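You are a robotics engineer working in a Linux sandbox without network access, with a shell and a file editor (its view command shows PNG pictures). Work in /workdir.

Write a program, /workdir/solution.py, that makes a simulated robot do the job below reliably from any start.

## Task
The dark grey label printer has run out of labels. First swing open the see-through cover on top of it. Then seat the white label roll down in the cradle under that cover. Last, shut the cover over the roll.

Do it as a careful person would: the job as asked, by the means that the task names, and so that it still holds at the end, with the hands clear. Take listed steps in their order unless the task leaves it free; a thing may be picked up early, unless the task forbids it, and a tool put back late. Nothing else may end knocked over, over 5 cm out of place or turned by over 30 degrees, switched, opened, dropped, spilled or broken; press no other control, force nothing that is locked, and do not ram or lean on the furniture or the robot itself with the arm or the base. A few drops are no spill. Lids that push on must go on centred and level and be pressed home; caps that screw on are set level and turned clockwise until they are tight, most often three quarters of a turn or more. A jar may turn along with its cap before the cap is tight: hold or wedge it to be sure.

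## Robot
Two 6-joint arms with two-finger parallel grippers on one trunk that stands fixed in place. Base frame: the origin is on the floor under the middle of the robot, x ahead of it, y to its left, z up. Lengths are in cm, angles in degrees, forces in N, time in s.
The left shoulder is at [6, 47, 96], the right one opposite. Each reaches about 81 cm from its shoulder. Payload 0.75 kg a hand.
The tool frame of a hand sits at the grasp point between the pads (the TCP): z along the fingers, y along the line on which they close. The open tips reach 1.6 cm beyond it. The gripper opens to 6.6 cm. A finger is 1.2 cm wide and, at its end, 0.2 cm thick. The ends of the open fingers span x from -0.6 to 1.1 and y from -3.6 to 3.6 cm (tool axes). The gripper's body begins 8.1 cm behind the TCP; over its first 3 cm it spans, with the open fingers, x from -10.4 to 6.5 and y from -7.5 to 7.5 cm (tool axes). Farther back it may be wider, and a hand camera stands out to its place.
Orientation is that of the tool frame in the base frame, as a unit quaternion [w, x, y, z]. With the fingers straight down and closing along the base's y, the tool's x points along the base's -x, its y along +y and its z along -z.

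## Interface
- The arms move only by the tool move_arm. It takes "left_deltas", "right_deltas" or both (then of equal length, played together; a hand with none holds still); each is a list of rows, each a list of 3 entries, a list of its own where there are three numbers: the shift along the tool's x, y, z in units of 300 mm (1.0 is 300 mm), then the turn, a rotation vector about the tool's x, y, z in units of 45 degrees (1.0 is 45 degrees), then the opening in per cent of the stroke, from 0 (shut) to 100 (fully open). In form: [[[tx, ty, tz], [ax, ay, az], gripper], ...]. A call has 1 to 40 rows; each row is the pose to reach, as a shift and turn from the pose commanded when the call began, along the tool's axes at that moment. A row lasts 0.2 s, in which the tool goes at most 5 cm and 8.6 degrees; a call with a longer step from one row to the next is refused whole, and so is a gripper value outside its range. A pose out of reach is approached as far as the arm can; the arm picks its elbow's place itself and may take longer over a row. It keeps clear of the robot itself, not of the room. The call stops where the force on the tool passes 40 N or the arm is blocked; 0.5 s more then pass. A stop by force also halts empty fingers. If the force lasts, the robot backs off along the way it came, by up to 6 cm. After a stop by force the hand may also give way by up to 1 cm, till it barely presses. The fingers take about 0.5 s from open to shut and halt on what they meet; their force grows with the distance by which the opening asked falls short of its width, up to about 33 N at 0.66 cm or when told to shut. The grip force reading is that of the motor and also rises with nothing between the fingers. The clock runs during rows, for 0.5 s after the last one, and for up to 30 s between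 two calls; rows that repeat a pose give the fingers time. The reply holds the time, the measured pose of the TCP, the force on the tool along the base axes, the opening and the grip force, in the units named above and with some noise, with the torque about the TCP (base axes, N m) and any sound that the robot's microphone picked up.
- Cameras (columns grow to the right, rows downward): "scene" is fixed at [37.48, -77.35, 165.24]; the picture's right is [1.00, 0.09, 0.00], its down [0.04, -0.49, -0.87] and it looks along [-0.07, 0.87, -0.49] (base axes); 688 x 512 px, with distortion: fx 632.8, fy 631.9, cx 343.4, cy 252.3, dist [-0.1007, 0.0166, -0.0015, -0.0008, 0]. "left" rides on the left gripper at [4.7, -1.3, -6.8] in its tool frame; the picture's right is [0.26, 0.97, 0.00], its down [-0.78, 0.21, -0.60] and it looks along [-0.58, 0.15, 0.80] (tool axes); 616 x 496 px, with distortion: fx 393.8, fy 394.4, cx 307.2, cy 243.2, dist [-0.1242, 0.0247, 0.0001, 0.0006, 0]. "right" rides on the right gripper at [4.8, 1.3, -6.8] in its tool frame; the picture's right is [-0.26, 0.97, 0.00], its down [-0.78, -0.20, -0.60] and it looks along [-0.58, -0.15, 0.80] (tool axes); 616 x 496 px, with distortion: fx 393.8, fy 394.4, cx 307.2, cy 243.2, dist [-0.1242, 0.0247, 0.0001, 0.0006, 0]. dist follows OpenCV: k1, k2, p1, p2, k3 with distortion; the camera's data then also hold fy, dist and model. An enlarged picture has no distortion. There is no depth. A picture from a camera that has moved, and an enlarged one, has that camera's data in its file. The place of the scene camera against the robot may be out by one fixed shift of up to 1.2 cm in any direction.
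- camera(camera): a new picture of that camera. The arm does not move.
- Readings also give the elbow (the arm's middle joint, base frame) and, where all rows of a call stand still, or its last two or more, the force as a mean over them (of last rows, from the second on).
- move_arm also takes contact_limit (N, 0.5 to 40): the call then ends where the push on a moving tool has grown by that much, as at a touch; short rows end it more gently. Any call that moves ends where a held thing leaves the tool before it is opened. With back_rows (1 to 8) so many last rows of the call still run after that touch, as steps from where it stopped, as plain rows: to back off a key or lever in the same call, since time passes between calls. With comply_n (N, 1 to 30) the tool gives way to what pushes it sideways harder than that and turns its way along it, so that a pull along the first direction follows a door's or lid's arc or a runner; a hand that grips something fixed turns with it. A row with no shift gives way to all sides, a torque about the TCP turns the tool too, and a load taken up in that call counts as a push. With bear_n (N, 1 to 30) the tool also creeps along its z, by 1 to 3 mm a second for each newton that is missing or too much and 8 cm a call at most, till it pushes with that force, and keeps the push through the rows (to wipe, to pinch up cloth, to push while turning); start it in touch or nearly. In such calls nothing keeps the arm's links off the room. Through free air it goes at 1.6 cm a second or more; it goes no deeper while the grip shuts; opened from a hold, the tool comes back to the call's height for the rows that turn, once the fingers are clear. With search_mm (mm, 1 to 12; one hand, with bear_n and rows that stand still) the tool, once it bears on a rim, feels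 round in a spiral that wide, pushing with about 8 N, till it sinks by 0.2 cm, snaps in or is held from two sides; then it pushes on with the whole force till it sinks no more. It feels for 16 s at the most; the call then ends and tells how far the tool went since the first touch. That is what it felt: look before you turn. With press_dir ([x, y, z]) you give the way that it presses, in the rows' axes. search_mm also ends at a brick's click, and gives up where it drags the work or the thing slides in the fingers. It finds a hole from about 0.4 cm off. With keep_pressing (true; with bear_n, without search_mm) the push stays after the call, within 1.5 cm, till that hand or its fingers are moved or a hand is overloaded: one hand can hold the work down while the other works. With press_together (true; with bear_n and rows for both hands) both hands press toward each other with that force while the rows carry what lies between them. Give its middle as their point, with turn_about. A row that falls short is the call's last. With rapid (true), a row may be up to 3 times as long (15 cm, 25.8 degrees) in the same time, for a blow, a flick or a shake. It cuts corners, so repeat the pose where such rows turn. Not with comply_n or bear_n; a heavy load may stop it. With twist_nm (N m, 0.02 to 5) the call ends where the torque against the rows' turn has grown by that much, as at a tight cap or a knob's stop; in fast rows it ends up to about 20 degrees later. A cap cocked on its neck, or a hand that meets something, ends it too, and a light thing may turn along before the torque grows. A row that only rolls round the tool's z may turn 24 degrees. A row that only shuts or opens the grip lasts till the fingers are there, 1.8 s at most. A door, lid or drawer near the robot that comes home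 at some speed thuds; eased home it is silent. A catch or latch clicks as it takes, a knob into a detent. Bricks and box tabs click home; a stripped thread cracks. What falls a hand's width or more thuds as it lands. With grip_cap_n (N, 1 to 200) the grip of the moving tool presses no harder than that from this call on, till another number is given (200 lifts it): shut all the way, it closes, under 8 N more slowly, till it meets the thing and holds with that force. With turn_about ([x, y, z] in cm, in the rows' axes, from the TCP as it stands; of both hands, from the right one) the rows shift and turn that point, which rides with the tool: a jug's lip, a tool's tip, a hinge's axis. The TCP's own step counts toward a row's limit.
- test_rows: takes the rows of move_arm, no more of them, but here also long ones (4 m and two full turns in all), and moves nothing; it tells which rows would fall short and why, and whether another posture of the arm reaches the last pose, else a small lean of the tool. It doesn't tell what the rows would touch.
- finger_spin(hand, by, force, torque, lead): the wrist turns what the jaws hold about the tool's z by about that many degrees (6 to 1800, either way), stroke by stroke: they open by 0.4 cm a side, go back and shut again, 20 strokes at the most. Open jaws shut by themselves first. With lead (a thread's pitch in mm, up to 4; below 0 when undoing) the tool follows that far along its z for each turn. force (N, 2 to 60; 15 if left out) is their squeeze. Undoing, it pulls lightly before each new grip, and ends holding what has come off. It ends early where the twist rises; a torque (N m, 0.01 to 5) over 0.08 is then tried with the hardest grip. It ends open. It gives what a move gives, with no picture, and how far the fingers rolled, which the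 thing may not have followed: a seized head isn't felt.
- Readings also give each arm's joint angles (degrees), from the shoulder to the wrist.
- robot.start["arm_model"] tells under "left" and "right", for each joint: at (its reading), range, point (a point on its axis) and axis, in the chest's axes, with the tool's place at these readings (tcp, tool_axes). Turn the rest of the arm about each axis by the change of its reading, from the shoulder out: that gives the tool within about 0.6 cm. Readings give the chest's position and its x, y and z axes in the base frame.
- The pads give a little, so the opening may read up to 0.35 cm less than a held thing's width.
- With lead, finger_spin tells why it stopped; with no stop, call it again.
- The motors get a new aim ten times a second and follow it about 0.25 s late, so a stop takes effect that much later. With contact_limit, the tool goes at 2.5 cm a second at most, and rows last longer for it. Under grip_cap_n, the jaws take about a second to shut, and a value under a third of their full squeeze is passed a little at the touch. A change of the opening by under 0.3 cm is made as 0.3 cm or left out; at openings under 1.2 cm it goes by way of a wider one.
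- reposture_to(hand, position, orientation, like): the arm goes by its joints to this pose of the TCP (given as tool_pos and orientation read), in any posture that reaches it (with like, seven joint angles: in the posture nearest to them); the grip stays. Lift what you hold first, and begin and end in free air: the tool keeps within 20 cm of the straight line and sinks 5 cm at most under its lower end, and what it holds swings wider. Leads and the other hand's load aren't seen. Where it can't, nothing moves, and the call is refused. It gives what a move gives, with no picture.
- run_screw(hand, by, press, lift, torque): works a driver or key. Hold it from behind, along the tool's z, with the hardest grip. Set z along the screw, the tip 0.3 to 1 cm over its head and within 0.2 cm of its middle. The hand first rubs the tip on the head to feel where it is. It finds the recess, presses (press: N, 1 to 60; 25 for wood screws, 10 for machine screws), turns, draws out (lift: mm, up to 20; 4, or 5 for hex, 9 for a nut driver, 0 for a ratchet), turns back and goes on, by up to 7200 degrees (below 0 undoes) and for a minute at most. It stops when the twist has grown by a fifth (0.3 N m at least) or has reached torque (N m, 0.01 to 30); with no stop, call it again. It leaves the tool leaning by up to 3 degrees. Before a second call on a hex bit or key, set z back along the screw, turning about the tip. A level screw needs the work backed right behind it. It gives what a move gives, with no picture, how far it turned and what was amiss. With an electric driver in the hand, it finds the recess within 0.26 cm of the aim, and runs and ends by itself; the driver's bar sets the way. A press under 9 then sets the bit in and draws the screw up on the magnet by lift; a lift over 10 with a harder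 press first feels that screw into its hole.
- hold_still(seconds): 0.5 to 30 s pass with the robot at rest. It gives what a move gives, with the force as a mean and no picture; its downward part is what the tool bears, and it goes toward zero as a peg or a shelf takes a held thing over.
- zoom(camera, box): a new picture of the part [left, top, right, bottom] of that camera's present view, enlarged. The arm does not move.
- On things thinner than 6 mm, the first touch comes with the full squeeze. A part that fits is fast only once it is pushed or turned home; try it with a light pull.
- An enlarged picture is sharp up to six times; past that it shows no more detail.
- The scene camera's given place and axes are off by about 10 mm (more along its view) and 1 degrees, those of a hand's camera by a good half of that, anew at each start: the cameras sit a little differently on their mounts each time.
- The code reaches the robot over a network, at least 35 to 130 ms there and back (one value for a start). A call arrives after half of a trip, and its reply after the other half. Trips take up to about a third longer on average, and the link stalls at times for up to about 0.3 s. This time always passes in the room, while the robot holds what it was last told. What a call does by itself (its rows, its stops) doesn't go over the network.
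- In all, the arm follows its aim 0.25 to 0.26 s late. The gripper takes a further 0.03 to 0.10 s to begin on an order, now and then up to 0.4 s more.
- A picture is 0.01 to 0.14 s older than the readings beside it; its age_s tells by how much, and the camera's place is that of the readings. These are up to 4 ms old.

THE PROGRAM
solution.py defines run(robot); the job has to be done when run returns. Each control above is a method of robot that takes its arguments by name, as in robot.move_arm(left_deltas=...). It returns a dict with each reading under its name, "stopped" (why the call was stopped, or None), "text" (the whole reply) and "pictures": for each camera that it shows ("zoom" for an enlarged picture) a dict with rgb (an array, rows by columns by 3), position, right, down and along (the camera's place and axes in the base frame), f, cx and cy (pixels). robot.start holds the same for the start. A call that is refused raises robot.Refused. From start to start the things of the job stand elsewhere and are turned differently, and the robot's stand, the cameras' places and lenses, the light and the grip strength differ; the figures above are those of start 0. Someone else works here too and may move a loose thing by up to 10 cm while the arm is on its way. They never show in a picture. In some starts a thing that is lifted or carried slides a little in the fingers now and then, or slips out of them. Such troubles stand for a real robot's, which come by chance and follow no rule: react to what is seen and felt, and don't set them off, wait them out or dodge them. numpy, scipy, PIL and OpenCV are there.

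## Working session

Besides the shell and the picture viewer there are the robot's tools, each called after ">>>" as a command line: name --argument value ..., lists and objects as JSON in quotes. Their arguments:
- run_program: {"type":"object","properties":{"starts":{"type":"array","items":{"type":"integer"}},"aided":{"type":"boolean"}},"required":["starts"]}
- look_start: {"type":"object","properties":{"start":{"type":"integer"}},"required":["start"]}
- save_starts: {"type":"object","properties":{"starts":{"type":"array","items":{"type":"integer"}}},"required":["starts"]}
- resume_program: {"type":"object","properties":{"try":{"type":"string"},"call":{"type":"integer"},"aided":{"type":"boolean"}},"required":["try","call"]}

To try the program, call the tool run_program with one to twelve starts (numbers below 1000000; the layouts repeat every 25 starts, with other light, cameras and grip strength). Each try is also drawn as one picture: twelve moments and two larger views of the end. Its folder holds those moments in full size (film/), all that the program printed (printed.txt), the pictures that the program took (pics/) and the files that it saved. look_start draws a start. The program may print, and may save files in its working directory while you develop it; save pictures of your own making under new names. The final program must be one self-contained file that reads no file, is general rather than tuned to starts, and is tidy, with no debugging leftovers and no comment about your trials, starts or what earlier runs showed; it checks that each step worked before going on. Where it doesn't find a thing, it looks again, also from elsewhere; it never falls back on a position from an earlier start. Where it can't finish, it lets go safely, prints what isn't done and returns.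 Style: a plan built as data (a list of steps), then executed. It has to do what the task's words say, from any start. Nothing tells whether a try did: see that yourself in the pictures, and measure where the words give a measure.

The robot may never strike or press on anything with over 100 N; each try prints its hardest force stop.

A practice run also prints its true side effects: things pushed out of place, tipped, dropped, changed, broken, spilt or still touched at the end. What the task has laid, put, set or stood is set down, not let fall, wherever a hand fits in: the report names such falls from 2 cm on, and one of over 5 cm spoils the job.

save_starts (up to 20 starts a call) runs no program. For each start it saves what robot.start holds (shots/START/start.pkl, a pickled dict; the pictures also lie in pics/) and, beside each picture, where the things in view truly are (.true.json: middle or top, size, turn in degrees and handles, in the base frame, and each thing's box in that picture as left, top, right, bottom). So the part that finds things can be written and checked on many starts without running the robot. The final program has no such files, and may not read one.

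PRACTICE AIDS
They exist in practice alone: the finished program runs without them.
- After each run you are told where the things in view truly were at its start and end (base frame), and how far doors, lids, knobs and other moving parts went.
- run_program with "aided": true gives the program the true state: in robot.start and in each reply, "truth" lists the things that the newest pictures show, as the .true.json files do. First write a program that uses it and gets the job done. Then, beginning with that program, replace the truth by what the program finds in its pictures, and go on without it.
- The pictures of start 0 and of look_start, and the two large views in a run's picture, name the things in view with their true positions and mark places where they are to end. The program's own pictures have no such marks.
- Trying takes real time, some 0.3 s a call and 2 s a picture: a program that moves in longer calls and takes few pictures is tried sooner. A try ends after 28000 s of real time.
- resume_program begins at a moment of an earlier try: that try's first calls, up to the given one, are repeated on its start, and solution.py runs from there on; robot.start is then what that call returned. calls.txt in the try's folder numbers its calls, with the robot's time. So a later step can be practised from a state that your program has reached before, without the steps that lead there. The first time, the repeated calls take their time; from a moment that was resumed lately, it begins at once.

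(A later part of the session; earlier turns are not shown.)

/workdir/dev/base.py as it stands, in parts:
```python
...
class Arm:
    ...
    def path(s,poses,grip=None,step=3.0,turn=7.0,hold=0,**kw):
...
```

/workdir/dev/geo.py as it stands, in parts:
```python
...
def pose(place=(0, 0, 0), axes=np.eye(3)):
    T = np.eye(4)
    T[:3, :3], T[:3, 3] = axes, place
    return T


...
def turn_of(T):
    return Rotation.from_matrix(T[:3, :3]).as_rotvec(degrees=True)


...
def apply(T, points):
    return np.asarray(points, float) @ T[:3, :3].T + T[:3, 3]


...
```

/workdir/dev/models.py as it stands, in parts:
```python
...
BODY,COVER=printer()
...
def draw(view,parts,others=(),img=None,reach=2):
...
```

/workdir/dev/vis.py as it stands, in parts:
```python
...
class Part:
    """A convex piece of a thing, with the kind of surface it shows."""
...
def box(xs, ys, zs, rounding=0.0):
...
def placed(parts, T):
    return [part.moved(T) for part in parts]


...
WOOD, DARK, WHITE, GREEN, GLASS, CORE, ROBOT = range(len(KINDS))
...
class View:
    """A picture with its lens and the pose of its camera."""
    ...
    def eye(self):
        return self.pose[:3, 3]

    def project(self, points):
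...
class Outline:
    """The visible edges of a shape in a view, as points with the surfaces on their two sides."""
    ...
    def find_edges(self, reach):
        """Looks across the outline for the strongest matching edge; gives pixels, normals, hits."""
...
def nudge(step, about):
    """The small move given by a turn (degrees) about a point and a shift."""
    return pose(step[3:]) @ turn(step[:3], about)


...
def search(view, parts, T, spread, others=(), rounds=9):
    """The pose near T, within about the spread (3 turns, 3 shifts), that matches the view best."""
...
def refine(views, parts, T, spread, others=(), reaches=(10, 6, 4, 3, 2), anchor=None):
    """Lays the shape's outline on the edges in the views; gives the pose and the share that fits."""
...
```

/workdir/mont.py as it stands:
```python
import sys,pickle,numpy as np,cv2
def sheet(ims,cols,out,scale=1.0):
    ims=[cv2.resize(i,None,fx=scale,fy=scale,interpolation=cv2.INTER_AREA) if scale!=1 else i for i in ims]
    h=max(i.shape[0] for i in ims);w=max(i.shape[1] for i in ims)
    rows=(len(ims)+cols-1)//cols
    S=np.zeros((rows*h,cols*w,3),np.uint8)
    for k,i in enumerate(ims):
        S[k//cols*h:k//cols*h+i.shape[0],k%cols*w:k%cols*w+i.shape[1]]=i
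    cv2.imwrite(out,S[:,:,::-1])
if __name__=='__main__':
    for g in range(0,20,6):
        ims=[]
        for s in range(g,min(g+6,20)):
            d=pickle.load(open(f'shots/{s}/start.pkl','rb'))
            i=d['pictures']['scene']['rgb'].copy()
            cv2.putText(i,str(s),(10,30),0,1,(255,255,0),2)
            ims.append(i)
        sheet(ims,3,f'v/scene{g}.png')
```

>>> run_program --starts '[8,0,4,15]' --aided true

```text
start 8: the program ran to its end; ended at 56 s after 29 calls; force stops 0; side effects: none; picture: runs/006_start8/film.png
truly, at the start (base frame, cm): label printer roll cover middle [48.0, 1.1, 104.2], turned to -0.0 degrees (shut 0.0, open 90.0); label roll middle [46.5, 32.6, 93.1], turned -159.0 degrees; label printer roll cradle top [48.0, -0.2, 98.5], turned -180.0 degrees; label printer print button middle [43.5, 8.5, 98.8], slid to -0.0 (shut 0.0, open 0.4); label printer product dial middle [52.2, 8.0, 99.6], turned to 0.0 degrees (shut 0.0, open 120.0); label printer middle [48.0, 6.7, 96.2], turned -180.0 degrees; label printer cord middle [53.3, -7.1, 92.0]
truly, at the end (base frame, cm): label printer roll cover middle [48.0, 1.1, 104.2], turned to -0.0 degrees (shut 0.0, open 90.0); label roll middle [46.5, 32.6, 93.1], turned -159.0 degrees; label printer roll cradle top [48.0, -0.2, 98.5], turned -180.0 degrees; label printer print button middle [43.5, 8.5, 98.8], slid to -0.0 (shut 0.0, open 0.4); label printer product dial middle [52.2, 8.0, 99.6], turned to 0.0 degrees (shut 0.0, open 120.0); label printer middle [48.0, 6.7, 96.2], turned -180.0 degrees; label printer cord middle [53.3, -7.1, 92.0]; wax marker middle [61.2, -17.3, 91.3], turned -158.0 degrees; folded newspaper middle [74.7, -39.5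, 114.9], turned -90.0 degrees; rumpled newspaper middle [75.0, -39.5, 116.9], turned -87.0 degrees; folded newspaper middle [74.8, -40.0, 112.7], turned 88.0 degrees; briquette press ram middle [73.0, 35.5, 109.2], slid to 0.0 (shut -0.2, open 5.0); folded newspaper middle [74.8, -39.9, 110.5], turned -92.0 degrees; folded newspaper middle [75.4, -39.1, 108.4], turned 90.0 degrees; folded newspaper middle [75.1, -39.9, 106.2], turned -88.0 degrees; label printer plug middle [69.9, -8.0, 92.1], turned -90.0 degrees
truly, parts that move: label printer roll cover turns from 0 (shut) to 90 (open) degrees: -0 at the start, -0 to -0 on the way, -0 at the end; label printer print button slides from 0 (shut) to 4 (open) mm: -0 at the start, -0 to -0 on the way, -0 at the end; label printer product dial turns from 0 (shut) to 120 (open) degrees: 0 at the start, 0 to 0 on the way, 0 at the end; briquette press ram slides from -2 (shut) to 50 (open) mm: 0 at the start, 0 to 0 on the way, 0 at the end
 0.11 -0.06] F [0.9, -1.9, 5.2] w 6.6 gf 0.0 q [81.8, 22.4, 0.0, 90.1, -84.4, 83.9, -70.1] stop None
swing [ 81.69  22.92  90.34 -84.56  83.98 -69.8 ] [ 76.71  11.51 113.29 -98.94  68.72 -50.18] minz 105.32718786244264
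h t 28.9 pos [ 33.94   8.09 104.33] err [-0.08 -0.26 -1.  ] rot [ 1.31 -0.01  0.24] F [0.5, -15.7, -4.1] w 6.6 gf 0.0 q [77.0, 13.0, 0.0, 113.1, -98.8, 69.3, -50.2] stop None
swing [ 76.71  11.51 113.29 -98.94  68.72 -50.18] [ 81.69  22.92  90.33 -84.56  83.98 -69.8 ] minz 105.84581592603325
g2 t 31.4 pos [ 32.29   4.61 107.12] err [0.09 0.18 0.21] rot [ 0.18 -0.19  0.05] F [-1.6, 16.9, -0.9] w 6.6 gf 0.0 q [81.6, 22.6, 0.0, 90.6, -84.9, 84.0, -70.0] stop None
swing [ 81.69  22.92  90.33 -84.56  83.98 -69.8 ] [ 82.53  45.96  45.54 -80.25 103.07 -98.23] minz 107.32066499550515
i t 35.1 pos [ 31.72  -1.12 108.67] err [0.07 0.04 0.06] rot [ 0.49 -0.36  0.12] F [-2.2, 17.7, -1.7] w 6.6 gf 0.1 q [82.5, 46.0, 0.0, 45.6, -80.7, 103.1, -98.5] stop None
swing [ 82.53  45.97  45.53 -80.25 103.07 -98.23] [ 81.69  22.92  90.33 -84.56  83.98 -69.8 ] minz 106.9123967003266
g3 t 38.8 pos [ 32.13   4.17 105.61] err [-0.07 -0.26 -1.3 ] rot [1.72 0.12 0.2 ] F [1.8, -18.8, -2.3] w 6.6 gf 0.1 q [81.8, 24.6, 0.0, 90.3, -84.5, 84.3, -69.9] stop None
swing [ 81.69  22.92  90.33 -84.56  83.98 -69.8 ] [ 82.11  17.62  76.28 -69.22  86.09 -91.11] minz 108.02760008613367
j t 41.3 pos [ 30.84   4.01 112.04] err [ 0.13 -0.42 -1.57] rot [ 2.14  0.14 -0.11] F [1.0, 0.2, -8.5] w 6.6 gf 0.0 q [82.0, 19.2, 0.0, 76.9, -69.4, 85.9, -91.1] stop None
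swing [ 82.11  17.62  76.28 -69.22  86.09 -91.11] [ 81.69  22.92  90.33 -84.56  83.98 -69.8 ] minz 106.9123967003266
g4 t 43.8 pos [ 31.99   4.43 107.35] err [-0.21 -0.    0.44] rot [-0.63 -0.22  0.1 ] F [0.3, -0.8, 5.3] w 6.6 gf 0.0 q [82.0, 22.6, 0.0, 90.0, -84.5, 84.4, -69.7] stop None
swing [ 81.69  22.92  90.34 -84.56  83.98 -69.8 ] [ 41.    25.65  32.85   7.24 108.19   3.25] minz 106.75247851359839
b2 t 51.9 pos [ 40.96  13.42 116.97] err [-0.04  0.02  0.13] rot [ 0.02  0.08 -0.2 ] F [-13.0, 10.9, -11.8] w 6.6 gf 0.0 q [41.0, 26.1, 0.0, 31.8, 7.4, 108.9, 3.2] stop None
swing [ -0.06 -19.18  90.68   0.12 109.     0.16] [ 28.    12.88  44.03  21.96 103.84 -38.14] minz 116.61954376195742
r1 t 55.6 pos [ 40.84 -20.37 122.58] err [-0.12 -0.17 -0.04] rot [-1.    0.1  -0.44] F [-16.7, -10.5, -18.0] w 6.6 gf 0.0 q [28.3, 13.0, 0.0, 43.7, 21.0, 104.6, -37.7] stop None
no r2 [ 30.36  29.35  22.    19.66 115.13 -45.09] 3.5111807398275188

start 0: the program ran to its end; ended at 62 s after 33 calls; force stops 0; side effects: none; picture: runs/006_start0/film.png
truly, at the start (base frame, cm): label printer roll cover middle [43.0, 6.1, 104.2], turned to -0.0 degrees (shut 0.0, open 90.0); label roll middle [37.4, 44.8, 93.1], turned -50.0 degrees; label printer roll cradle top [43.0, 4.8, 98.5], turned -180.0 degrees; label printer print button middle [38.5, 13.5, 98.8], slid to -0.0 (shut 0.0, open 0.4); label printer middle [43.0, 11.7, 96.2], turned -180.0 degrees; briquette press ram middle [68.0, 40.5, 109.2], slid to 0.0 (shut -0.2, open 5.0); folded newspaper middle [69.7, -34.5, 114.9], turned -90.0 degrees; folded newspaper middle [69.8, -35.0, 112.7], turned 88.0 degrees; folded newspaper middle [69.8, -34.9, 110.5], turned -92.0 degrees; rumpled newspaper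 middle [69.0, -56.5, 104.6], turned -90.0 degrees; rumpled newspaper middle [70.0, -34.5, 116.9], turned -87.0 degrees; folded newspaper middle [69.5, -56.6, 101.8], turned -90.0 degrees; folded newspaper middle [70.1, -34.9, 106.2], turned -88.0 degrees; folded newspaper middle [70.4, -34.1, 108.4], turned 90.0 degrees; folded newspaper middle [70.3, -34.3, 104.0], turned -92.0 degrees; folded newspaper middle [69.6, -57.1, 99.6], turned -88.0 degrees
truly, at the end (base frame, cm): label printer roll cover middle [43.0, 6.1, 104.2], turned to -0.0 degrees (shut 0.0, open 90.0); label roll middle [37.4, 44.8, 93.1], turned -50.0 degrees; label printer roll cradle top [43.0, 4.8, 98.5], turned -180.0 degrees; label printer print button middle [38.5, 13.5, 98.8], slid to -0.0 (shut 0.0, open 0.4); label printer product dial middle [47.2, 13.0, 99.6], turned to 0.0 degrees (shut 0.0, open 120.0); label printer middle [43.0, 11.7, 96.2], turned -180.0 degrees; label printer cord middle [48.3, -2.1, 92.0]; wax marker middle [56.2, -12.3, 91.3], turned -158.0 degrees; briquette press ram middle [68.0, 40.5, 109.2], slid to 0.0 (shut -0.2, open 5.0); folded newspaper middle [69.7, -34.5, 114.9], turned -90.0 degrees; rumpled newspaper middle [70.0, -34.5, 116.9], turned -87.0 degrees; folded newspaper middle [69.8, -35.0, 112.7], turned 88.0 degrees; folded newspaper middle [69.8, -34.9, 110.5], turned -92.0 degrees; label printer plug middle [64.9, -3.0, 92.1], turned -90.0 degrees; folded newspaper middle [70.4, -34.1, 108.4], turned 90.0 degrees; briquette mould middle [68.0, 42.5, 99.5], turned -90.0 degrees
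truly, parts that move: label printer roll cover turns from 0 (shut) to 90 (open) degrees: -0 at the start, -0 to -0 on the way, -0 at the end; label printer print button slides from 0 (shut) to 4 (open) mm: -0 at the start, -0 to -0 on the way, -0 at the end; briquette press ram slides from -2 (shut) to 50 (open) mm: 0 at the start, 0 to 0 on the way, 0 at the end; label printer product dial turns from 0 (shut) to 120 (open) degrees: 0 at the start, 0 to 0 on the way, 0 at the end
  0.13 -0.4 ] F [0.0, -2.1, 5.4] w 6.6 gf 0.0 q [88.3, 13.4, 0.0, 104.6, -82.0, 88.9, -64.1] stop None
swing [ 87.87  13.7  104.69 -82.23  88.93 -64.06] [ 83.69   2.3  126.12 -95.73  74.74 -47.15] minz 105.32707913082041
h t 33.9 pos [ 28.94  13.04 104.66] err [-0.08 -0.31 -0.67] rot [ 1.29 -0.17  0.25] F [-1.4, -14.4, -4.3] w 6.6 gf 0.1 q [83.9, 3.8, 0.0, 125.7, -95.6, 75.3, -47.3] stop None
swing [ 83.7    2.3  126.14 -95.74  74.75 -47.14] [ 87.87  13.7  104.69 -82.23  88.93 -64.06] minz 105.80408220191379
g2 t 36.5 pos [ 27.09   9.62 106.84] err [-0.11  0.19 -0.07] rot [ 0.11 -0.51  0.13] F [1.1, 14.0, -0.1] w 6.6 gf 0.1 q [88.0, 13.7, 0.0, 105.2, -82.5, 89.4, -63.7] stop None
swing [ 87.88  13.7  104.69 -82.23  88.93 -64.06] [ 87.46  32.08  70.38 -76.64 105.69 -86.14] minz 107.33022352436336
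i t 39.6 pos [ 26.41   3.89 108.51] err [-0.24  0.05 -0.1 ] rot [ 0.39 -0.51 -0.31] F [-0.7, 20.7, -1.6] w 6.6 gf 0.0 q [87.8, 31.9, 0.0, 71.2, -77.0, 105.7, -85.8] stop None
swing [ 87.46  32.07  70.39 -76.65 105.68 -86.14] [ 87.87  13.7  104.69 -82.23  88.93 -64.06] minz 106.91241949551008
g3 t 42.7 pos [ 27.29   9.31 105.97] err [ 0.09 -0.12 -0.94] rot [ 1.68 -0.06  0.77] F [1.5, -17.5, -2.8] w 6.6 gf 0.0 q [87.7, 15.3, 0.0, 104.4, -82.0, 89.5, -64.3] stop None
swing [ 87.87  13.7  104.69 -82.23  88.93 -64.06] [ 88.36   7.02  91.21 -68.77  90.35 -84.85] minz 108.0124830784127
j t 45.2 pos [ 25.74   8.98 112.21] err [ 0.03 -0.46 -1.4 ] rot [ 2.28 -0.34  0.11] F [1.5, 0.4, -8.4] w 6.6 gf 0.1 q [88.4, 9.0, 0.0, 91.6, -69.1, 90.5, -84.6] stop None
swing [ 88.36   7.02  91.21 -68.77  90.35 -84.85] [ 87.87  13.7  104.69 -82.23  88.93 -64.06] minz 106.91241949551008
g4 t 47.8 pos [ 27.07   9.35 107.23] err [-0.13 -0.08  0.32] rot [-0.25  0.12  0.  ] F [-1.0, -4.0, 4.9] w 6.6 gf 0.1 q [88.0, 13.5, 0.0, 104.2, -82.0, 89.1, -64.5] stop None
swing [ 87.87  13.7  104.69 -82.23  88.93 -64.06] [40.25  5.75 62.97  7.12 98.15  1.25] minz 106.36557828757438
b2 t 56.1 pos [ 36.23  18.07 115.58] err [ 0.23 -0.33 -1.25] rot [ 1.46  1.26 -0.31] F [-0.7, -1.2, -7.6] w 6.6 gf 0.0 q [40.5, 7.2, 0.0, 63.3, 6.9, 98.3, 1.1] stop None
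swing [ -0.14 -19.18  90.74   0.12 108.94   0.2 ] [ 38.76   8.97  49.72  17.82  99.06 -30.03] minz 116.5631235555943
r1 t 61.8 pos [ 35.76 -15.39 122.26] err [-0.2  -0.19 -0.36] rot [-0.96  0.34 -0.06] F [-12.6, -11.8, -16.5] w 6.6 gf 0.1 q [39.0, 8.7, 0.0, 50.6, 17.2, 99.3, -29.9] stop None
no r2 [ 39.1   25.17  28.66  17.52 109.66 -38.28] 2.339775161627208

start 4: the program ran to its end; ended at 62 s after 33 calls; force stops 0; side effects: none; picture: runs/006_start4/film.png
truly, at the start (base frame, cm): label printer roll cover middle [43.0, 6.1, 104.2], turned to -0.0 degrees (shut 0.0, open 90.0); label roll middle [36.8, 32.1, 93.1], turned -122.0 degrees; label printer print button middle [38.5, 13.5, 98.8], slid to -0.0 (shut 0.0, open 0.4); label printer product dial middle [47.2, 13.0, 99.6], turned to 0.0 degrees (shut 0.0, open 120.0); label printer middle [43.0, 11.7, 96.2], turned -180.0 degrees; label printer cord middle [48.3, -2.1, 92.0]; folded newspaper middle [69.7, -34.5, 114.9], turned -90.0 degrees; folded newspaper middle [69.8, -35.0, 112.7], turned 88.0 degrees; folded newspaper middle [69.8, -34.9, 110.5], turned -92.0 degrees; rumpled newspaper middle [70.0, -34.5, 116.9], turned -87.0 degrees; rumpled newspaper middle [69.0, -56.5, 104.6], turned -90.0 degrees; folded newspaper middle [70.1, -34.9, 106.2], turned -88.0 degrees; folded newspaper middle [70.4, -34.1, 108.4], turned 90.0 degrees; folded newspaper middle [69.5, -56.6, 101.8], turned -90.0 degrees; folded newspaper middle [70.3, -34.3, 104.0], turned -92.0 degrees; folded newspaper middle [69.6, -57.1, 99.6], turned -88.0 degrees
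truly, at the end (base frame, cm): label printer roll cover middle [43.0, 6.1, 104.2], turned to -0.0 degrees (shut 0.0, open 90.0); label roll middle [36.8, 32.1, 93.1], turned -122.0 degrees; label printer roll cradle top [43.0, 4.8, 98.5], turned -180.0 degrees; label printer print button middle [38.5, 13.5, 98.8], slid to -0.0 (shut 0.0, open 0.4); label printer product dial middle [47.2, 13.0, 99.6], turned to 0.0 degrees (shut 0.0, open 120.0); label printer middle [43.0, 11.7, 96.2], turned -180.0 degrees; label printer cord middle [48.3, -2.1, 92.0]; wax marker middle [56.2, -12.3, 91.3], turned -158.0 degrees; briquette press ram middle [68.0, 40.5, 109.2], slid to 0.0 (shut -0.2, open 5.0); rumpled newspaper middle [70.0, -34.5, 116.9], turned -87.0 degrees; folded newspaper middle [69.7, -34.5, 114.9], turned -90.0 degrees; folded newspaper middle [69.8, -35.0, 112.7], turned 88.0 degrees; folded newspaper middle [69.8, -34.9, 110.5], turned -92.0 degrees; folded newspaper middle [70.4, -34.1, 108.4], turned 90.0 degrees; label printer plug middle [64.9, -3.0, 92.1], turned -90.0 degrees; briquette mould middle [68.0, 42.5, 99.5], turned -90.0 degrees
truly, parts that move: label printer roll cover turns from 0 (shut) to 90 (open) degrees: -0 at the start, -0 to -0 on the way, -0 at the end; label printer print button slides from 0 (shut) to 4 (open) mm: -0 at the start, -0 to -0 on the way, -0 at the end; label printer product dial turns from 0 (shut) to 120 (open) degrees: 0 at the start, 0 to 0 on the way, 0 at the end; briquette press ram slides from -2 (shut) to 50 (open) mm: 0 at the start, 0 to 0 on the way, 0 at the end
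.13] F [-0.4, -1.2, 5.1] w 6.59 gf 0.0 q [88.0, 13.1, 0.0, 104.5, -82.2, 89.0, -64.1] stop None
swing [ 87.86  13.71 104.68 -82.24  88.92 -64.05] [ 83.67   2.32 126.11 -95.75  74.73 -47.14] minz 105.32707923294224
h t 33.9 pos [ 28.96  13.06 104.68] err [-0.06 -0.29 -0.65] rot [ 1.2  -0.33  0.18] F [0.2, -14.9, -4.9] w 6.59 gf 0.1 q [83.9, 3.8, 0.0, 125.8, -95.7, 75.4, -47.2] stop None
swing [ 83.68   2.32 126.12 -95.76  74.74 -47.12] [ 87.86  13.71 104.68 -82.24  88.92 -64.05] minz 105.80524247610434
g2 t 36.4 pos [ 27.22   9.7  107.16] err [0.02 0.27 0.25] rot [-0.23 -0.52 -0.17] F [0.6, 14.5, 0.4] w 6.59 gf 0.1 q [87.8, 13.1, 0.0, 105.5, -82.8, 88.9, -63.6] stop None
swing [ 87.86  13.71 104.68 -82.24  88.91 -64.05] [ 87.44  32.08  70.38 -76.65 105.68 -86.14] minz 107.32710206259858
i t 39.6 pos [ 26.5    3.96 108.85] err [-0.15  0.12  0.24] rot [-0.27 -0.47 -0.23] F [-0.3, 19.4, -1.5] w 6.59 gf 0.0 q [87.7, 31.6, 0.0, 71.1, -77.0, 105.7, -85.7] stop None
swing [ 87.44  32.07  70.39 -76.65 105.67 -86.13] [ 87.86  13.71 104.68 -82.24  88.92 -64.05] minz 106.91241951779645
g3 t 42.7 pos [ 27.24   9.16 105.97] err [ 0.04 -0.27 -0.94] rot [ 1.5  -0.06  0.45] F [-0.2, -16.5, -4.0] w 6.59 gf 0.1 q [87.8, 15.4, 0.0, 104.3, -82.1, 89.3, -64.2] stop None
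swing [ 87.86  13.71 104.68 -82.24  88.92 -64.05] [ 88.34   7.03  91.2  -68.77  90.33 -84.85] minz 108.01246269027796
j t 45.4 pos [ 25.56   8.95 112.43] err [-0.15 -0.49 -1.18] rot [ 1.67 -0.29 -0.03] F [1.4, -0.5, -8.0] w 6.59 gf 0.0 q [88.6, 8.7, 0.0, 91.5, -69.0, 90.5, -84.5] stop None
swing [ 88.34   7.03  91.2  -68.77  90.33 -84.85] [ 87.86  13.71 104.68 -82.24  88.92 -64.05] minz 106.91241951779645
g4 t 47.9 pos [ 27.05   9.52 107.44] err [-0.15  0.09  0.53] rot [-0.64 -0.06  0.1 ] F [-0.8, -2.7, 5.4] w 6.59 gf 0.0 q [88.1, 13.1, 0.0, 104.5, -82.1, 89.2, -64.3] stop None
swing [ 87.86  13.71 104.69 -82.23  88.92 -64.05] [40.24  5.73 63.    7.12 98.12  1.24] minz 106.36379651979125
b2 t 56.0 pos [ 36.24  18.09 115.54] err [ 0.24 -0.31 -1.29] rot [ 1.27  1.47 -0.12] F [1.9, -2.4, -5.7] w 6.59 gf 0.0 q [40.3, 7.2, 0.0, 63.4, 7.2, 98.2, 1.2] stop None
swing [  0.   -19.3   90.74  -0.12 108.94  -0.08] [ 38.75   8.99  49.67  17.83  99.1  -30.03] minz 116.60104744770824
r1 t 61.8 pos [ 35.85 -15.42 122.34] err [-0.11 -0.22 -0.28] rot [-0.89  0.19 -0.51] F [-13.3, -11.2, -14.5] w 6.59 gf 0.0 q [39.0, 8.6, 0.0, 50.5, 17.0, 99.2, -29.7] stop None
no r2 [ 39.09  25.18  28.61  17.51 109.71 -38.3 ] 2.3591195054527416

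start 15: the program ran to its end; ended at 57 s after 31 calls; force stops 0; side effects: none; picture: runs/006_start15/film.png
truly, at the start (base frame, cm): label printer roll cover middle [48.0, 6.1, 104.2], turned to -0.0 degrees (shut 0.0, open 90.0); label roll middle [39.8, 32.7, 93.1], turned -12.0 degrees; label printer print button middle [43.5, 13.5, 98.8], slid to -0.0 (shut 0.0, open 0.4); label printer product dial middle [52.2, 13.0, 99.6], turned to 0.0 degrees (shut 0.0, open 120.0); label printer middle [48.0, 11.7, 96.2], turned -180.0 degrees; label printer cord middle [53.3, -2.1, 92.0]
truly, at the end (base frame, cm): label printer roll cover middle [48.0, 6.1, 104.2], turned to -0.0 degrees (shut 0.0, open 90.0); label roll middle [39.8, 32.7, 93.1], turned -12.0 degrees; label printer roll cradle top [48.0, 4.8, 98.5], turned -180.0 degrees; label printer print button middle [43.5, 13.5, 98.8], slid to -0.0 (shut 0.0, open 0.4); label printer product dial middle [52.2, 13.0, 99.6], turned to 0.0 degrees (shut 0.0, open 120.0); label printer middle [48.0, 11.7, 96.2], turned -180.0 degrees; label printer cord middle [53.3, -2.1, 92.0]; wax marker middle [61.2, -12.3, 91.3], turned -158.0 degrees; briquette press ram middle [73.0, 40.5, 109.2], slid to 0.0 (shut -0.2, open 5.0); folded newspaper middle [74.7, -34.5, 114.9], turned -90.0 degrees; rumpled newspaper middle [75.0, -34.5, 116.9], turned -87.0 degrees; folded newspaper middle [74.8, -35.0, 112.7], turned 88.0 degrees; folded newspaper middle [74.8, -34.9, 110.5], turned -92.0 degrees; folded newspaper middle [75.4, -34.1, 108.4], turned 90.0 degrees; folded newspaper middle [75.1, -34.9, 106.2], turned -88.0 degrees; label printer plug middle [69.9, -3.0, 92.1], turned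 -90.0 degrees
truly, parts that move: label printer roll cover turns from 0 (shut) to 90 (open) degrees: -0 at the start, -0 to -0 on the way, -0 at the end; label printer print button slides from 0 (shut) to 4 (open) mm: -0 at the start, -0 to -0 on the way, -0 at the end; label printer product dial turns from 0 (shut) to 120 (open) degrees: 0 at the start, 0 to 0 on the way, 0 at the end; briquette press ram slides from -2 (shut) to 50 (open) mm: 0 at the start, 0 to 0 on the way, 0 at the end; wipes tub lid turns from 0 (shut) to 120 (open) degrees: -0 at the start, -0 to -0 on the way, -0 at the end
.7] w 6.59 gf 0.0 q [80.6, 13.9, 0.0, 103.4, -85.6, 82.4, -65.1] stop None
swing [ 80.66  14.53 103.45 -85.56  82.65 -65.14] [  74.64    3.83  124.1  -101.54   67.63  -46.53] minz 105.32717516353533
h t 31.9 pos [ 33.87  13.07 104.7 ] err [-0.15 -0.28 -0.63] rot [1.   0.17 0.25] F [1.8, -13.9, -4.3] w 6.59 gf 0.1 q [75.1, 5.0, 0.0, 123.7, -101.0, 68.2, -46.9] stop None
swing [  74.64    3.83  124.11 -101.54   67.64  -46.53] [ 80.66  14.54 103.44 -85.56  82.65 -65.14] minz 105.83666566629279
g2 t 34.3 pos [ 32.27   9.71 107.33] err [0.07 0.28 0.42] rot [-0.39 -0.37  0.  ] F [1.0, 13.8, 0.2] w 6.59 gf 0.0 q [80.5, 13.9, 0.0, 103.8, -85.9, 82.6, -65.0] stop None
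swing [ 80.66  14.53 103.45 -85.56  82.65 -65.14] [ 81.81  33.07  68.67 -78.28 100.45 -88.09] minz 107.35254053992895
i t 37.3 pos [ 31.65   4.02 109.  ] err [-0.    0.18  0.39] rot [-0.46 -0.33 -0.2 ] F [-1.7, 19.7, -1.0] w 6.59 gf 0.0 q [81.8, 32.4, 0.0, 69.3, -78.5, 100.3, -87.8] stop None
swing [ 81.81  33.07  68.68 -78.27 100.44 -88.08] [ 80.66  14.54 103.44 -85.56  82.65 -65.14] minz 106.91241754028826
g3 t 40.3 pos [ 31.98   9.17 105.9 ] err [-0.22 -0.26 -1.01] rot [ 1.4  -0.05  0.22] F [0.3, -17.2, -4.1] w 6.59 gf 0.1 q [81.1, 16.2, 0.0, 103.3, -85.5, 83.4, -65.0] stop None
swing [ 80.66  14.54 103.44 -85.56  82.65 -65.14] [ 81.13   7.9   90.04 -69.64  83.76 -87.65] minz 108.02129017634846
j t 42.7 pos [ 30.6    8.97 112.4 ] err [-0.11 -0.46 -1.21] rot [ 1.61 -0.14  0.06] F [1.2, -1.7, -7.8] w 6.59 gf 0.0 q [81.4, 9.5, 0.0, 90.3, -70.0, 84.0, -87.2] stop None
swing [ 81.13   7.9   90.04 -69.64  83.76 -87.65] [ 80.66  14.54 103.44 -85.56  82.65 -65.14] minz 106.91241754028826
g4 t 45.1 pos [ 31.97   9.51 107.52] err [-0.23  0.08  0.61] rot [-0.65 -0.05 -0.06] F [-2.5, -1.4, 5.3] w 6.59 gf 0.0 q [81.0, 13.8, 0.0, 103.3, -85.4, 82.9, -65.4] stop None
swing [ 80.65  14.53 103.46 -85.56  82.64 -65.14] [ 35.71  15.37  49.37   8.25 102.63  -2.41] minz 106.62462106355557
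b2 t 52.8 pos [ 40.84  18.37 116.87] err [-0.16 -0.03  0.03] rot [-0.1  -0.24 -0.17] F [-14.7, 9.2, -13.8] w 6.59 gf 0.1 q [35.9, 14.9, 0.0, 50.1, 8.1, 102.2, -2.6] stop None
swing [ -0.04 -19.31  90.8    0.12 108.77  -0.05] [ 34.28  21.97  29.46  20.13 107.11 -31.17] minz 116.62156551591379
r1 t 57.2 pos [ 40.96 -15.27 122.54] err [ 0.   -0.07 -0.08] rot [-0.74  0.17 -0.51] F [-18.4, -12.3, -20.1] w 6.59 gf 0.1 q [34.5, 22.7, 0.0, 28.1, 19.5, 108.2, -30.5] stop None
no r2 [ 35.29  27.2   29.05  17.66 106.83 -42.63] 4.845178797037575
```

```bash
cd /workdir/dev; cat >> models.py <<'E'
def tool_pose(r,side):
    w,x,y,z=r[side+'_orientation']
    return pose(r[side+'_tool_pos'],Rotation.from_quat([x,y,z,w]).as_matrix())
F0=dict(xa=-0.45,xb=0.7,y0=0.0,t=0.15,z=1.6,xa2=-2.6,xb2=1.9,yi=0.5,yo=2.4,yo2=2.4)
def finger_pts(w,s,d=F0):
    g=type('D',(),d); h=w/2+g.y0
    p=np.array([[g.xa,h,g.z],[g.xb,h,g.z],[g.xa,h+g.t,g.z],[g.xb,h+g.t,g.z],
      [g.xa2,h+g.yi,-4.2],[g.xb2,h+g.yi,-4.2],[g.xa2,h+g.yo2,-4.2],[g.xb2,h+g.yo,-4.2]])
    return p*[1,s,1]
def fingers(w,d=F0):
    return [Part(ROBOT,finger_pts(w,s,d)) for s in (1,-1)]+[Part(ROBOT,box((-3.2,3.0),(s*(w/2+0.3),s*(w/2+2.8)),(-8,-4.2),0.8),False) for s in (1,-1)]
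E
cat > t3.py <<'E'
import pickle,time,sys
sys.path.insert(0,'..')
from mont import sheet
from models import *
np.set_printoptions(precision=2, suppress=True, linewidth=200)
data=[]
for s in range(20):
    d=pickle.load(open(f'../shots/{s}/start.pkl','rb')); v=View(d['pictures']['left']); v.pose=inv(tool_pose(d,'left'))@v.pose
    if s<4: print(v.pose[:3].ravel(),v.focal,v.middle,v.dist,v.size)
    data.append([(v,d['left_gripper_width'])])
l=pickle.load(open('../runs/005_start1/log.pkl','rb'))
for g,r,p in l[:4]:
    v=View(p); v.pose=inv(tool_pose(r,'left'))@v.pose; data[1].append((v,r['left_gripper_width']))
SP=np.array([.5,.5,.5,.4,.4,.4])
Ts=[]
for D in data:
    v,w=D[0]; T,sc=search(v,fingers(w)[:2],np.eye(4),SP); T,sh=refine([v],fingers(w)[:2],T,SP,anchor=np.eye(4)); Ts.append(T)
d=dict(F0); keys=[k for k in d if k not in('yo2',)]
for it,reach in enumerate([10,8,6,4,3,2]):
    M=[]
    for k,D in enumerate(data):
        for v,w in D:
            P=fingers(w,d)
            for j,s in enumerate((1,-1)):
                o=Outline(v,placed([P[j]],Ts[k]),placed(P[:j]+P[j+1:],Ts[k]))
                px,n,f=o.find_edges(reach); loc=apply(inv(Ts[k]),o.points); f&=loc[:,2]>-3
                V=finger_pts(w,s,d); pairs=[(a,b) for a in range(8) for b in range(a)]
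                A=V[[a for a,b in pairs]];B=V[[b for a,b in pairs]]
                t=np.clip(np.einsum('nek,ek->ne',loc[:,None]-A,B-A)/np.sum((B-A)**2,1),0,1)
                e=np.linalg.norm(A+t[...,None]*(B-A)-loc[:,None],axis=2).argmin(1); t=t[np.arange(len(e)),e]
                W=np.zeros((len(e),8)); W[np.arange(len(e)),np.array(pairs)[e,0]]=1-t; W[np.arange(len(e)),np.array(pairs)[e,1]]=t
                M.append((k,v,w,s,W[f],px[f],n[f]))
    def res(x):
        dd=dict(d); dd.update(zip(keys,x[120:])); r=[]
        for k,v,w,s,W,px,n in M:
            m=np.sum((v.project(apply(nudge(x[6*k:6*k+6],v.eye),W@finger_pts(w,s,dd)))-px)*n,1); c=0.3*reach
            r.append(np.sign(m)*c*np.sqrt(np.log1p((m/c)**2)))
        r.append((x[:120].reshape(20,6)/SP).ravel()); r.append([(dd['z']-1.6)*30])
        return np.concatenate(r)
    x0=np.r_[np.concatenate([np.r_[turn_of(T),apply(T,D[0][0].eye)-D[0][0].eye] for T,D in zip(Ts,data)]),[d[k] for k in keys]]
    s=least_squares(res,x0,max_nfev=8); d.update(zip(keys,s.x[120:])); Ts=[nudge(s.x[6*k:6*k+6],data[k][0][0].eye) for k in range(20)]
    print(reach,np.sqrt(np.mean(s.fun**2)),{k:round(float(v),3) for k,v in d.items()})
x=s.x[:120].reshape(20,6); print(x.mean(0),x.std(0)); print(x[:6])
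sheet([draw(v,placed(fingers(w,d),Ts[1])) for v,w in data[1][1:]]+[draw(data[k][0][0],placed(fingers(6.6,d),Ts[k])) for k in (2,9)],3,'../v/a.png')
E
python3 t3.py
```

```text
[ 0.25 -0.78 -0.58  4.74  0.97  0.2   0.15 -1.28 -0.   -0.6   0.8  -6.75] [393.8 394.4] [307.2 243.2] [-0.12  0.02  0.    0.    0.  ] [616 496]
[ 0.26 -0.78 -0.58  4.74  0.97  0.21  0.15 -1.25  0.   -0.6   0.8  -6.73] [393.8 394.4] [307.2 243.2] [-0.12  0.02  0.    0.    0.  ] [616 496]
[ 0.26 -0.78 -0.58  4.76  0.97  0.2   0.15 -1.27 -0.   -0.6   0.8  -6.73] [393.8 394.4] [307.2 243.2] [-0.12  0.02  0.    0.    0.  ] [616 496]
[ 0.26 -0.78 -0.58  4.74  0.97  0.21  0.15 -1.27  0.   -0.6   0.8  -6.75] [393.8 394.4] [307.2 243.2] [-0.12  0.02  0.    0.    0.  ] [616 496]
10 1.3109861345480844 {'xa': -0.228, 'xb': 0.776, 'y0': -0.005, 't': 0.23, 'z': 1.639, 'xa2': -2.353, 'xb2': 1.982, 'yi': 0.598, 'yo': 2.637, 'yo2': 2.4}
8 1.0001381687679725 {'xa': -0.232, 'xb': 0.769, 'y0': -0.009, 't': 0.206, 'z': 1.628, 'xa2': -2.349, 'xb2': 1.959, 'yi': 0.596, 'yo': 2.687, 'yo2': 2.4}
6 0.7661886220065488 {'xa': -0.231, 'xb': 0.771, 'y0': -0.009, 't': 0.196, 'z': 1.63, 'xa2': -2.34, 'xb2': 1.956, 'yi': 0.593, 'yo': 2.705, 'yo2': 2.4}
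4 0.5581288348606575 {'xa': -0.226, 'xb': 0.772, 'y0': -0.009, 't': 0.194, 'z': 1.63, 'xa2': -2.336, 'xb2': 1.947, 'yi': 0.592, 'yo': 2.737, 'yo2': 2.4}
3 0.47016656026213566 {'xa': -0.226, 'xb': 0.768, 'y0': -0.009, 't': 0.2, 'z': 1.629, 'xa2': -2.335, 'xb2': 1.938, 'yi': 0.591, 'yo': 2.756, 'yo2': 2.4}
2 0.3838207850015326 {'xa': -0.223, 'xb': 0.766, 'y0': -0.01, 't': 0.203, 'z': 1.629, 'xa2': -2.328, 'xb2': 1.934, 'yi': 0.588, 'yo': 2.766, 'yo2': 2.4}
[ 0.18  0.02  0.1  -0.    0.11  0.21] [0.36 0.37 0.55 0.5  0.39 0.53]
[[ 0.03  0.07 -1.52 -0.02 -0.36  0.33]
 [ 0.41  0.36  0.59  0.28 -0.23  0.33]
 [ 0.13  0.45 -0.33  0.53  0.37  0.32]
 [ 0.39 -0.89  1.11  0.06 -0.39  0.13]
 [ 0.16  0.32 -0.02  0.11 -0.35  1.41]
 [-0.66  0.48  0.82  0.37  0.8   0.54]]
```

View /workdir/v/a.png

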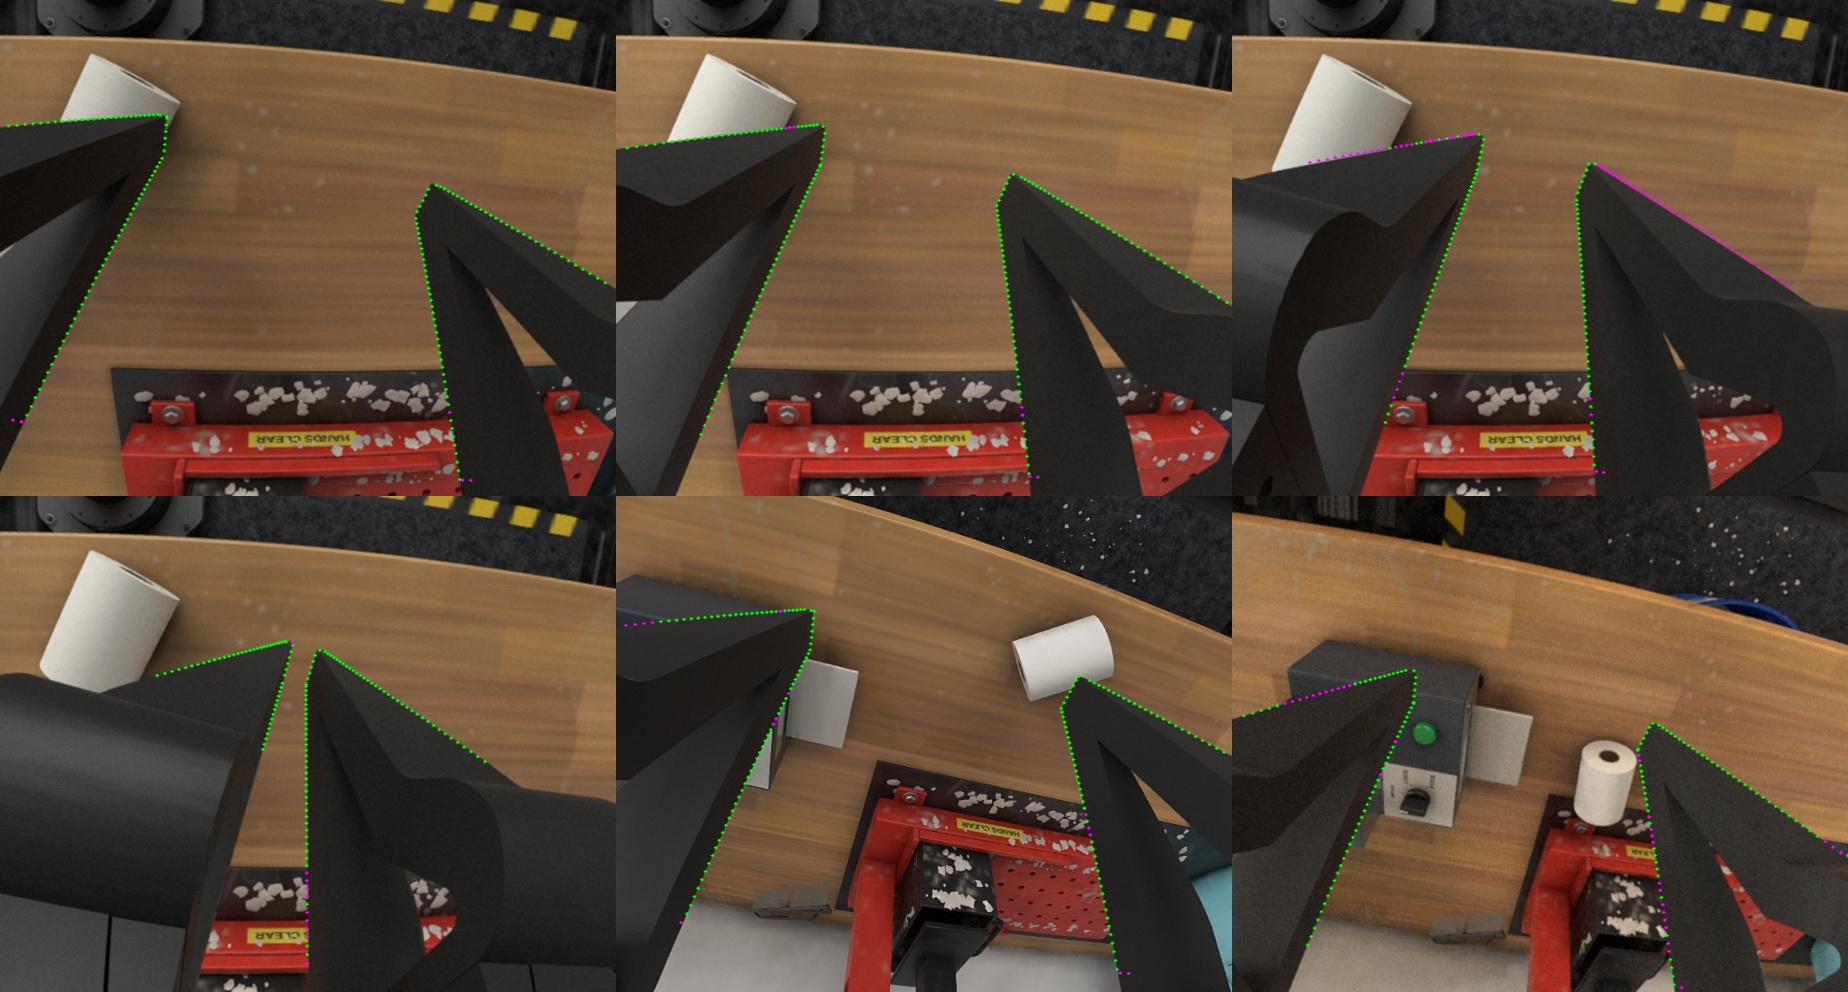

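```bash
cd /workdir/dev; sed -i "s/^F0=.*/F0=dict(xa=-0.22,xb=0.77,y0=-0.01,t=0.2,z=1.63,xa2=-2.33,xb2=1.93,yi=0.59,yo=2.76,yo2=2.76)/" models.py
cat > t4.py <<'E'
import pickle,time,sys
sys.path.insert(0,'..')
from mont import sheet
from models import *
np.set_printoptions(precision=2, suppress=True, linewidth=200)
SP=np.array([.6,.6,.6,.55,.55,.55]); out=[]; ims=[]
for s in (8,0,4,15):
    P,am,log=pickle.load(open(f'../runs/006_start{s}/log.pkl','rb')); T0=pose(P)
    d=pickle.load(open(f'../shots/{s}/start.pkl','rb'))
    vs=[]
    for r,p in [(d,d['pictures']['left'])]+[(x[2],x[3]) for x in log[:4]]:
        v=View(p); v.pose=inv(tool_pose(r,'left'))@v.pose; vs.append(v)
    F=fingers(6.6); M,sc=search(vs[0],F[:2],np.eye(4),SP); M,sh=refine(vs,F,M,SP,anchor=np.eye(4))
    print('mount',s,sc,sh,turn_of(M),apply(M,vs[0].eye)-vs[0].eye)
    for tag,side,r,p in log:
        v=View(p); H=tool_pose(r,side)
        if side=='left': v.pose=H@inv(M)@inv(H)@v.pose
        oth=placed(F,H); S=np.array([4,4,4,2,2,2.])
        T,sc=search(v,BODY+COVER,T0,S,oth); T,sh=refine([v],BODY+COVER,T,S,oth,anchor=T0)
        Ht=T0@inv(T)@H
        print(tag,'%.2f %.2f'%(sc,sh),'rot',turn_of(Ht@inv(H)),'tcp',Ht[:3,3]-H[:3,3])
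        out.append((s,tag,side,r,p,v.pose,T,Ht,am))
        if s in(8,) : ims.append(draw(v,placed(BODY+COVER,T),oth))
sheet(ims,4,'../v/a.png',0.8)
pickle.dump(out,open('fit2.pkl','wb'))
E
python3 t4.py
```

```text
mount 8 0.5089259931489446 0.7388451443569554 [ 0.23 -0.23  0.73] [-0.1  -0.04 -0.12]
b 0.66 0.76 rot [-0.6  -5.05 -4.61] tcp [-0.63 -0.06  0.  ]
c 0.52 0.67 rot [-0.26 -4.81 -4.06] tcp [-0.21 -0.11 -0.31]
e 0.58 0.72 rot [ 2.12 -4.12 -6.  ] tcp [-0.68 -1.07  0.81]
f 0.78 0.78 rot [ 4.42 -2.35 -4.75] tcp [-1.3  -1.52  0.89]
g 0.59 0.72 rot [ 4.76 -1.23 -4.08] tcp [-1.46 -1.63  0.63]
h 0.53 0.69 rot [ 5.23 -1.69 -4.18] tcp [-1.67 -1.78  0.31]
g2 0.60 0.74 rot [ 4.61 -1.3  -3.86] tcp [-1.53 -1.68  0.58]
i 0.64 0.70 rot [ 4.43 -0.86 -3.64] tcp [-1.29 -1.24  0.84]
g3 0.54 0.64 rot [ 4.57 -1.33 -3.78] tcp [-1.53 -1.76  0.49]
j 0.74 0.82 rot [ 4.04 -2.22 -4.8 ] tcp [-1.29 -1.32  0.85]
g4 0.61 0.77 rot [ 4.67 -1.34 -3.96] tcp [-1.5  -1.66  0.58]
b2 0.67 0.75 rot [-0.56 -4.96 -4.54] tcp [-0.64 -0.12  0.01]
r1 0.73 0.87 rot [-3.61 -0.55  2.67] tcp [0.27 0.11 0.65]
rz 0.73 0.91 rot [-3.29 -1.14  2.16] tcp [-0.13 -0.04  0.49]
rz 0.72 0.86 rot [-3.22 -1.11  2.19] tcp [-0.11 -0.09  0.47]
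mount 0 0.49940333131432835 0.8456464379947229 [0.14 0.58 0.03] [ 0.4   0.06 -0.91]
a 0.71 0.76 rot [ 1.87 -2.54  1.58] tcp [ 0.1  -0.24 -0.5 ]
b 0.66 0.72 rot [ 1.17 -4.45  1.21] tcp [-0.19 -0.17 -0.15]
c 0.58 0.64 rot [ 1.99 -3.08  1.26] tcp [ 0.04  0.08 -0.59]
d 0.64 0.70 rot [ 1.03 -4.38  1.23] tcp [-0.17 -0.66  0.23]
e 0.60 0.71 rot [ 0.27 -4.56 -1.16] tcp [-0.33 -1.32  0.83]
f 0.71 0.72 rot [-1.01 -4.42 -3.  ] tcp [-1.26 -1.97  1.24]
g 0.55 0.75 rot [-1.15 -3.82 -4.16] tcp [-1.57 -2.21  0.89]
h 0.50 0.70 rot [-0.5  -2.59 -5.08] tcp [-1.73 -2.33  0.72]
g2 0.55 0.73 rot [-1.07 -3.79 -4.21] tcp [-1.58 -2.25  0.88]
i 0.49 0.71 rot [-1.17 -4.51 -3.51] tcp [-1.34 -1.77  1.17]
g3 0.55 0.65 rot [-1.08 -3.95 -4.16] tcp [-1.57 -2.26  0.76]
j 0.65 0.83 rot [-1.41 -4.78 -3.17] tcp [-1.32 -1.8   1.21]
g4 0.54 0.69 rot [-0.97 -3.62 -4.49] tcp [-1.51 -2.14  1.01]
b2 0.67 0.73 rot [ 1.17 -4.56  1.19] tcp [-0.25 -0.21 -0.14]
r1 0.67 0.78 rot [-0.84 -1.56  0.73] tcp [-0.65  0.99  0.62]
rz 0.69 0.90 rot [-1.08 -2.24  0.07] tcp [-1.11  1.19  0.57]
rz 0.69 0.89 rot [-1.03 -2.24  0.07] tcp [-1.11  1.17  0.56]
mount 4 0.472576232202701 0.41304347826086957 [-0.38 -0.22  1.22] [ 0.29 -0.29  1.47]
a 0.61 0.79 rot [-1.63 -2.78 -3.3 ] tcp [ 0.3   0.07 -1.21]
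b 0.61 0.77 rot [-0.94 -2.59 -3.68] tcp [ 0.38 -0.01 -1.14]
c 0.42 0.74 rot [-2.09 -2.63 -3.35] tcp [ 0.37 -0.46 -1.06]
d 0.63 0.66 rot [ 0.26 -2.   -4.36] tcp [ 0.48  0.11 -0.96]
e 0.61 0.65 rot [ 2.78 -2.01 -3.68] tcp [ 0.69 -0.11 -0.83]
f 0.84 0.76 rot [ 4.2   0.54 -2.78] tcp [ 0.63 -0.61 -0.89]
g 0.67 0.71 rot [ 4.47  1.08 -1.7 ] tcp [ 0.89 -0.44 -0.75]
h 0.63 0.61 rot [ 4.98  0.38 -1.48] tcp [ 0.78 -0.61 -0.73]
g2 0.73 0.68 rot [ 4.48  0.99 -1.78] tcp [ 0.88 -0.39 -0.78]
i 0.66 0.62 rot [ 3.95  1.73 -1.93] tcp [ 0.95 -0.11 -0.77]
g3 0.62 0.68 rot [ 4.37  1.04 -1.18] tcp [ 0.83 -0.48 -0.84]
j 0.80 0.81 rot [ 4.    0.71 -2.81] tcp [ 0.63 -0.46 -0.92]
g4 0.74 0.71 rot [ 4.44  1.14 -1.68] tcp [ 0.87 -0.41 -0.72]
b2 0.62 0.77 rot [-0.97 -2.58 -3.68] tcp [ 0.34  0.03 -1.16]
r1 0.68 0.84 rot [3.12 1.8  1.45] tcp [ 0.08 -0.64  1.64]
rz 0.68 0.69 rot [3.03 2.17 1.9 ] tcp [ 0.4  -0.72  1.74]
rz 0.69 0.71 rot [3.02 2.18 1.85] tcp [ 0.4  -0.71  1.73]
mount 15 0.5185283345933897 0.7934210526315789 [0.   0.03 0.38] [-0.4   0.52 -0.13]
b 0.76 0.73 rot [-0.52  0.27 -0.49] tcp [-0.2   0.91 -0.1 ]
c 0.61 0.67 rot [-0.69  0.82 -0.5 ] tcp [-0.12  0.72 -0.24]
d 0.70 0.68 rot [0.35 0.55 0.29] tcp [-0.21  0.54  0.22]
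e 0.59 0.66 rot [0.73 0.49 0.79] tcp [0.06 0.33 0.15]
f 0.77 0.73 rot [ 0.02 -0.41  1.52] tcp [0.27 0.46 0.49]
g 0.69 0.72 rot [-0.44 -0.54  1.3 ] tcp [0.25 0.36 0.62]
h 0.65 0.66 rot [-0.71 -0.95  1.07] tcp [0.33 0.32 0.65]
g2 0.72 0.67 rot [-0.47 -0.59  1.27] tcp [0.25 0.38 0.64]
i 0.72 0.73 rot [-0.71 -0.5   1.24] tcp [0.01 0.55 0.51]
g3 0.71 0.69 rot [-0.39 -0.59  1.37] tcp [0.24 0.29 0.64]
j 0.83 0.79 rot [ 0.06 -0.34  1.49] tcp [0.24 0.42 0.45]
g4 0.72 0.70 rot [-0.4  -0.53  1.36] tcp [0.26 0.34 0.62]
b2 0.75 0.73 rot [-0.57  0.18 -0.51] tcp [-0.22  0.9  -0.09]
r1 0.68 0.86 rot [-2.5  -1.01 -2.34] tcp [ 0.47  0.94 -0.07]
rz 0.67 0.72 rot [-1.88 -0.84 -2.11] tcp [ 0.52  0.49 -0.14]
rz 0.68 0.71 rot [-1.89 -0.79 -2.06] tcp [ 0.56  0.49 -0.14]
```

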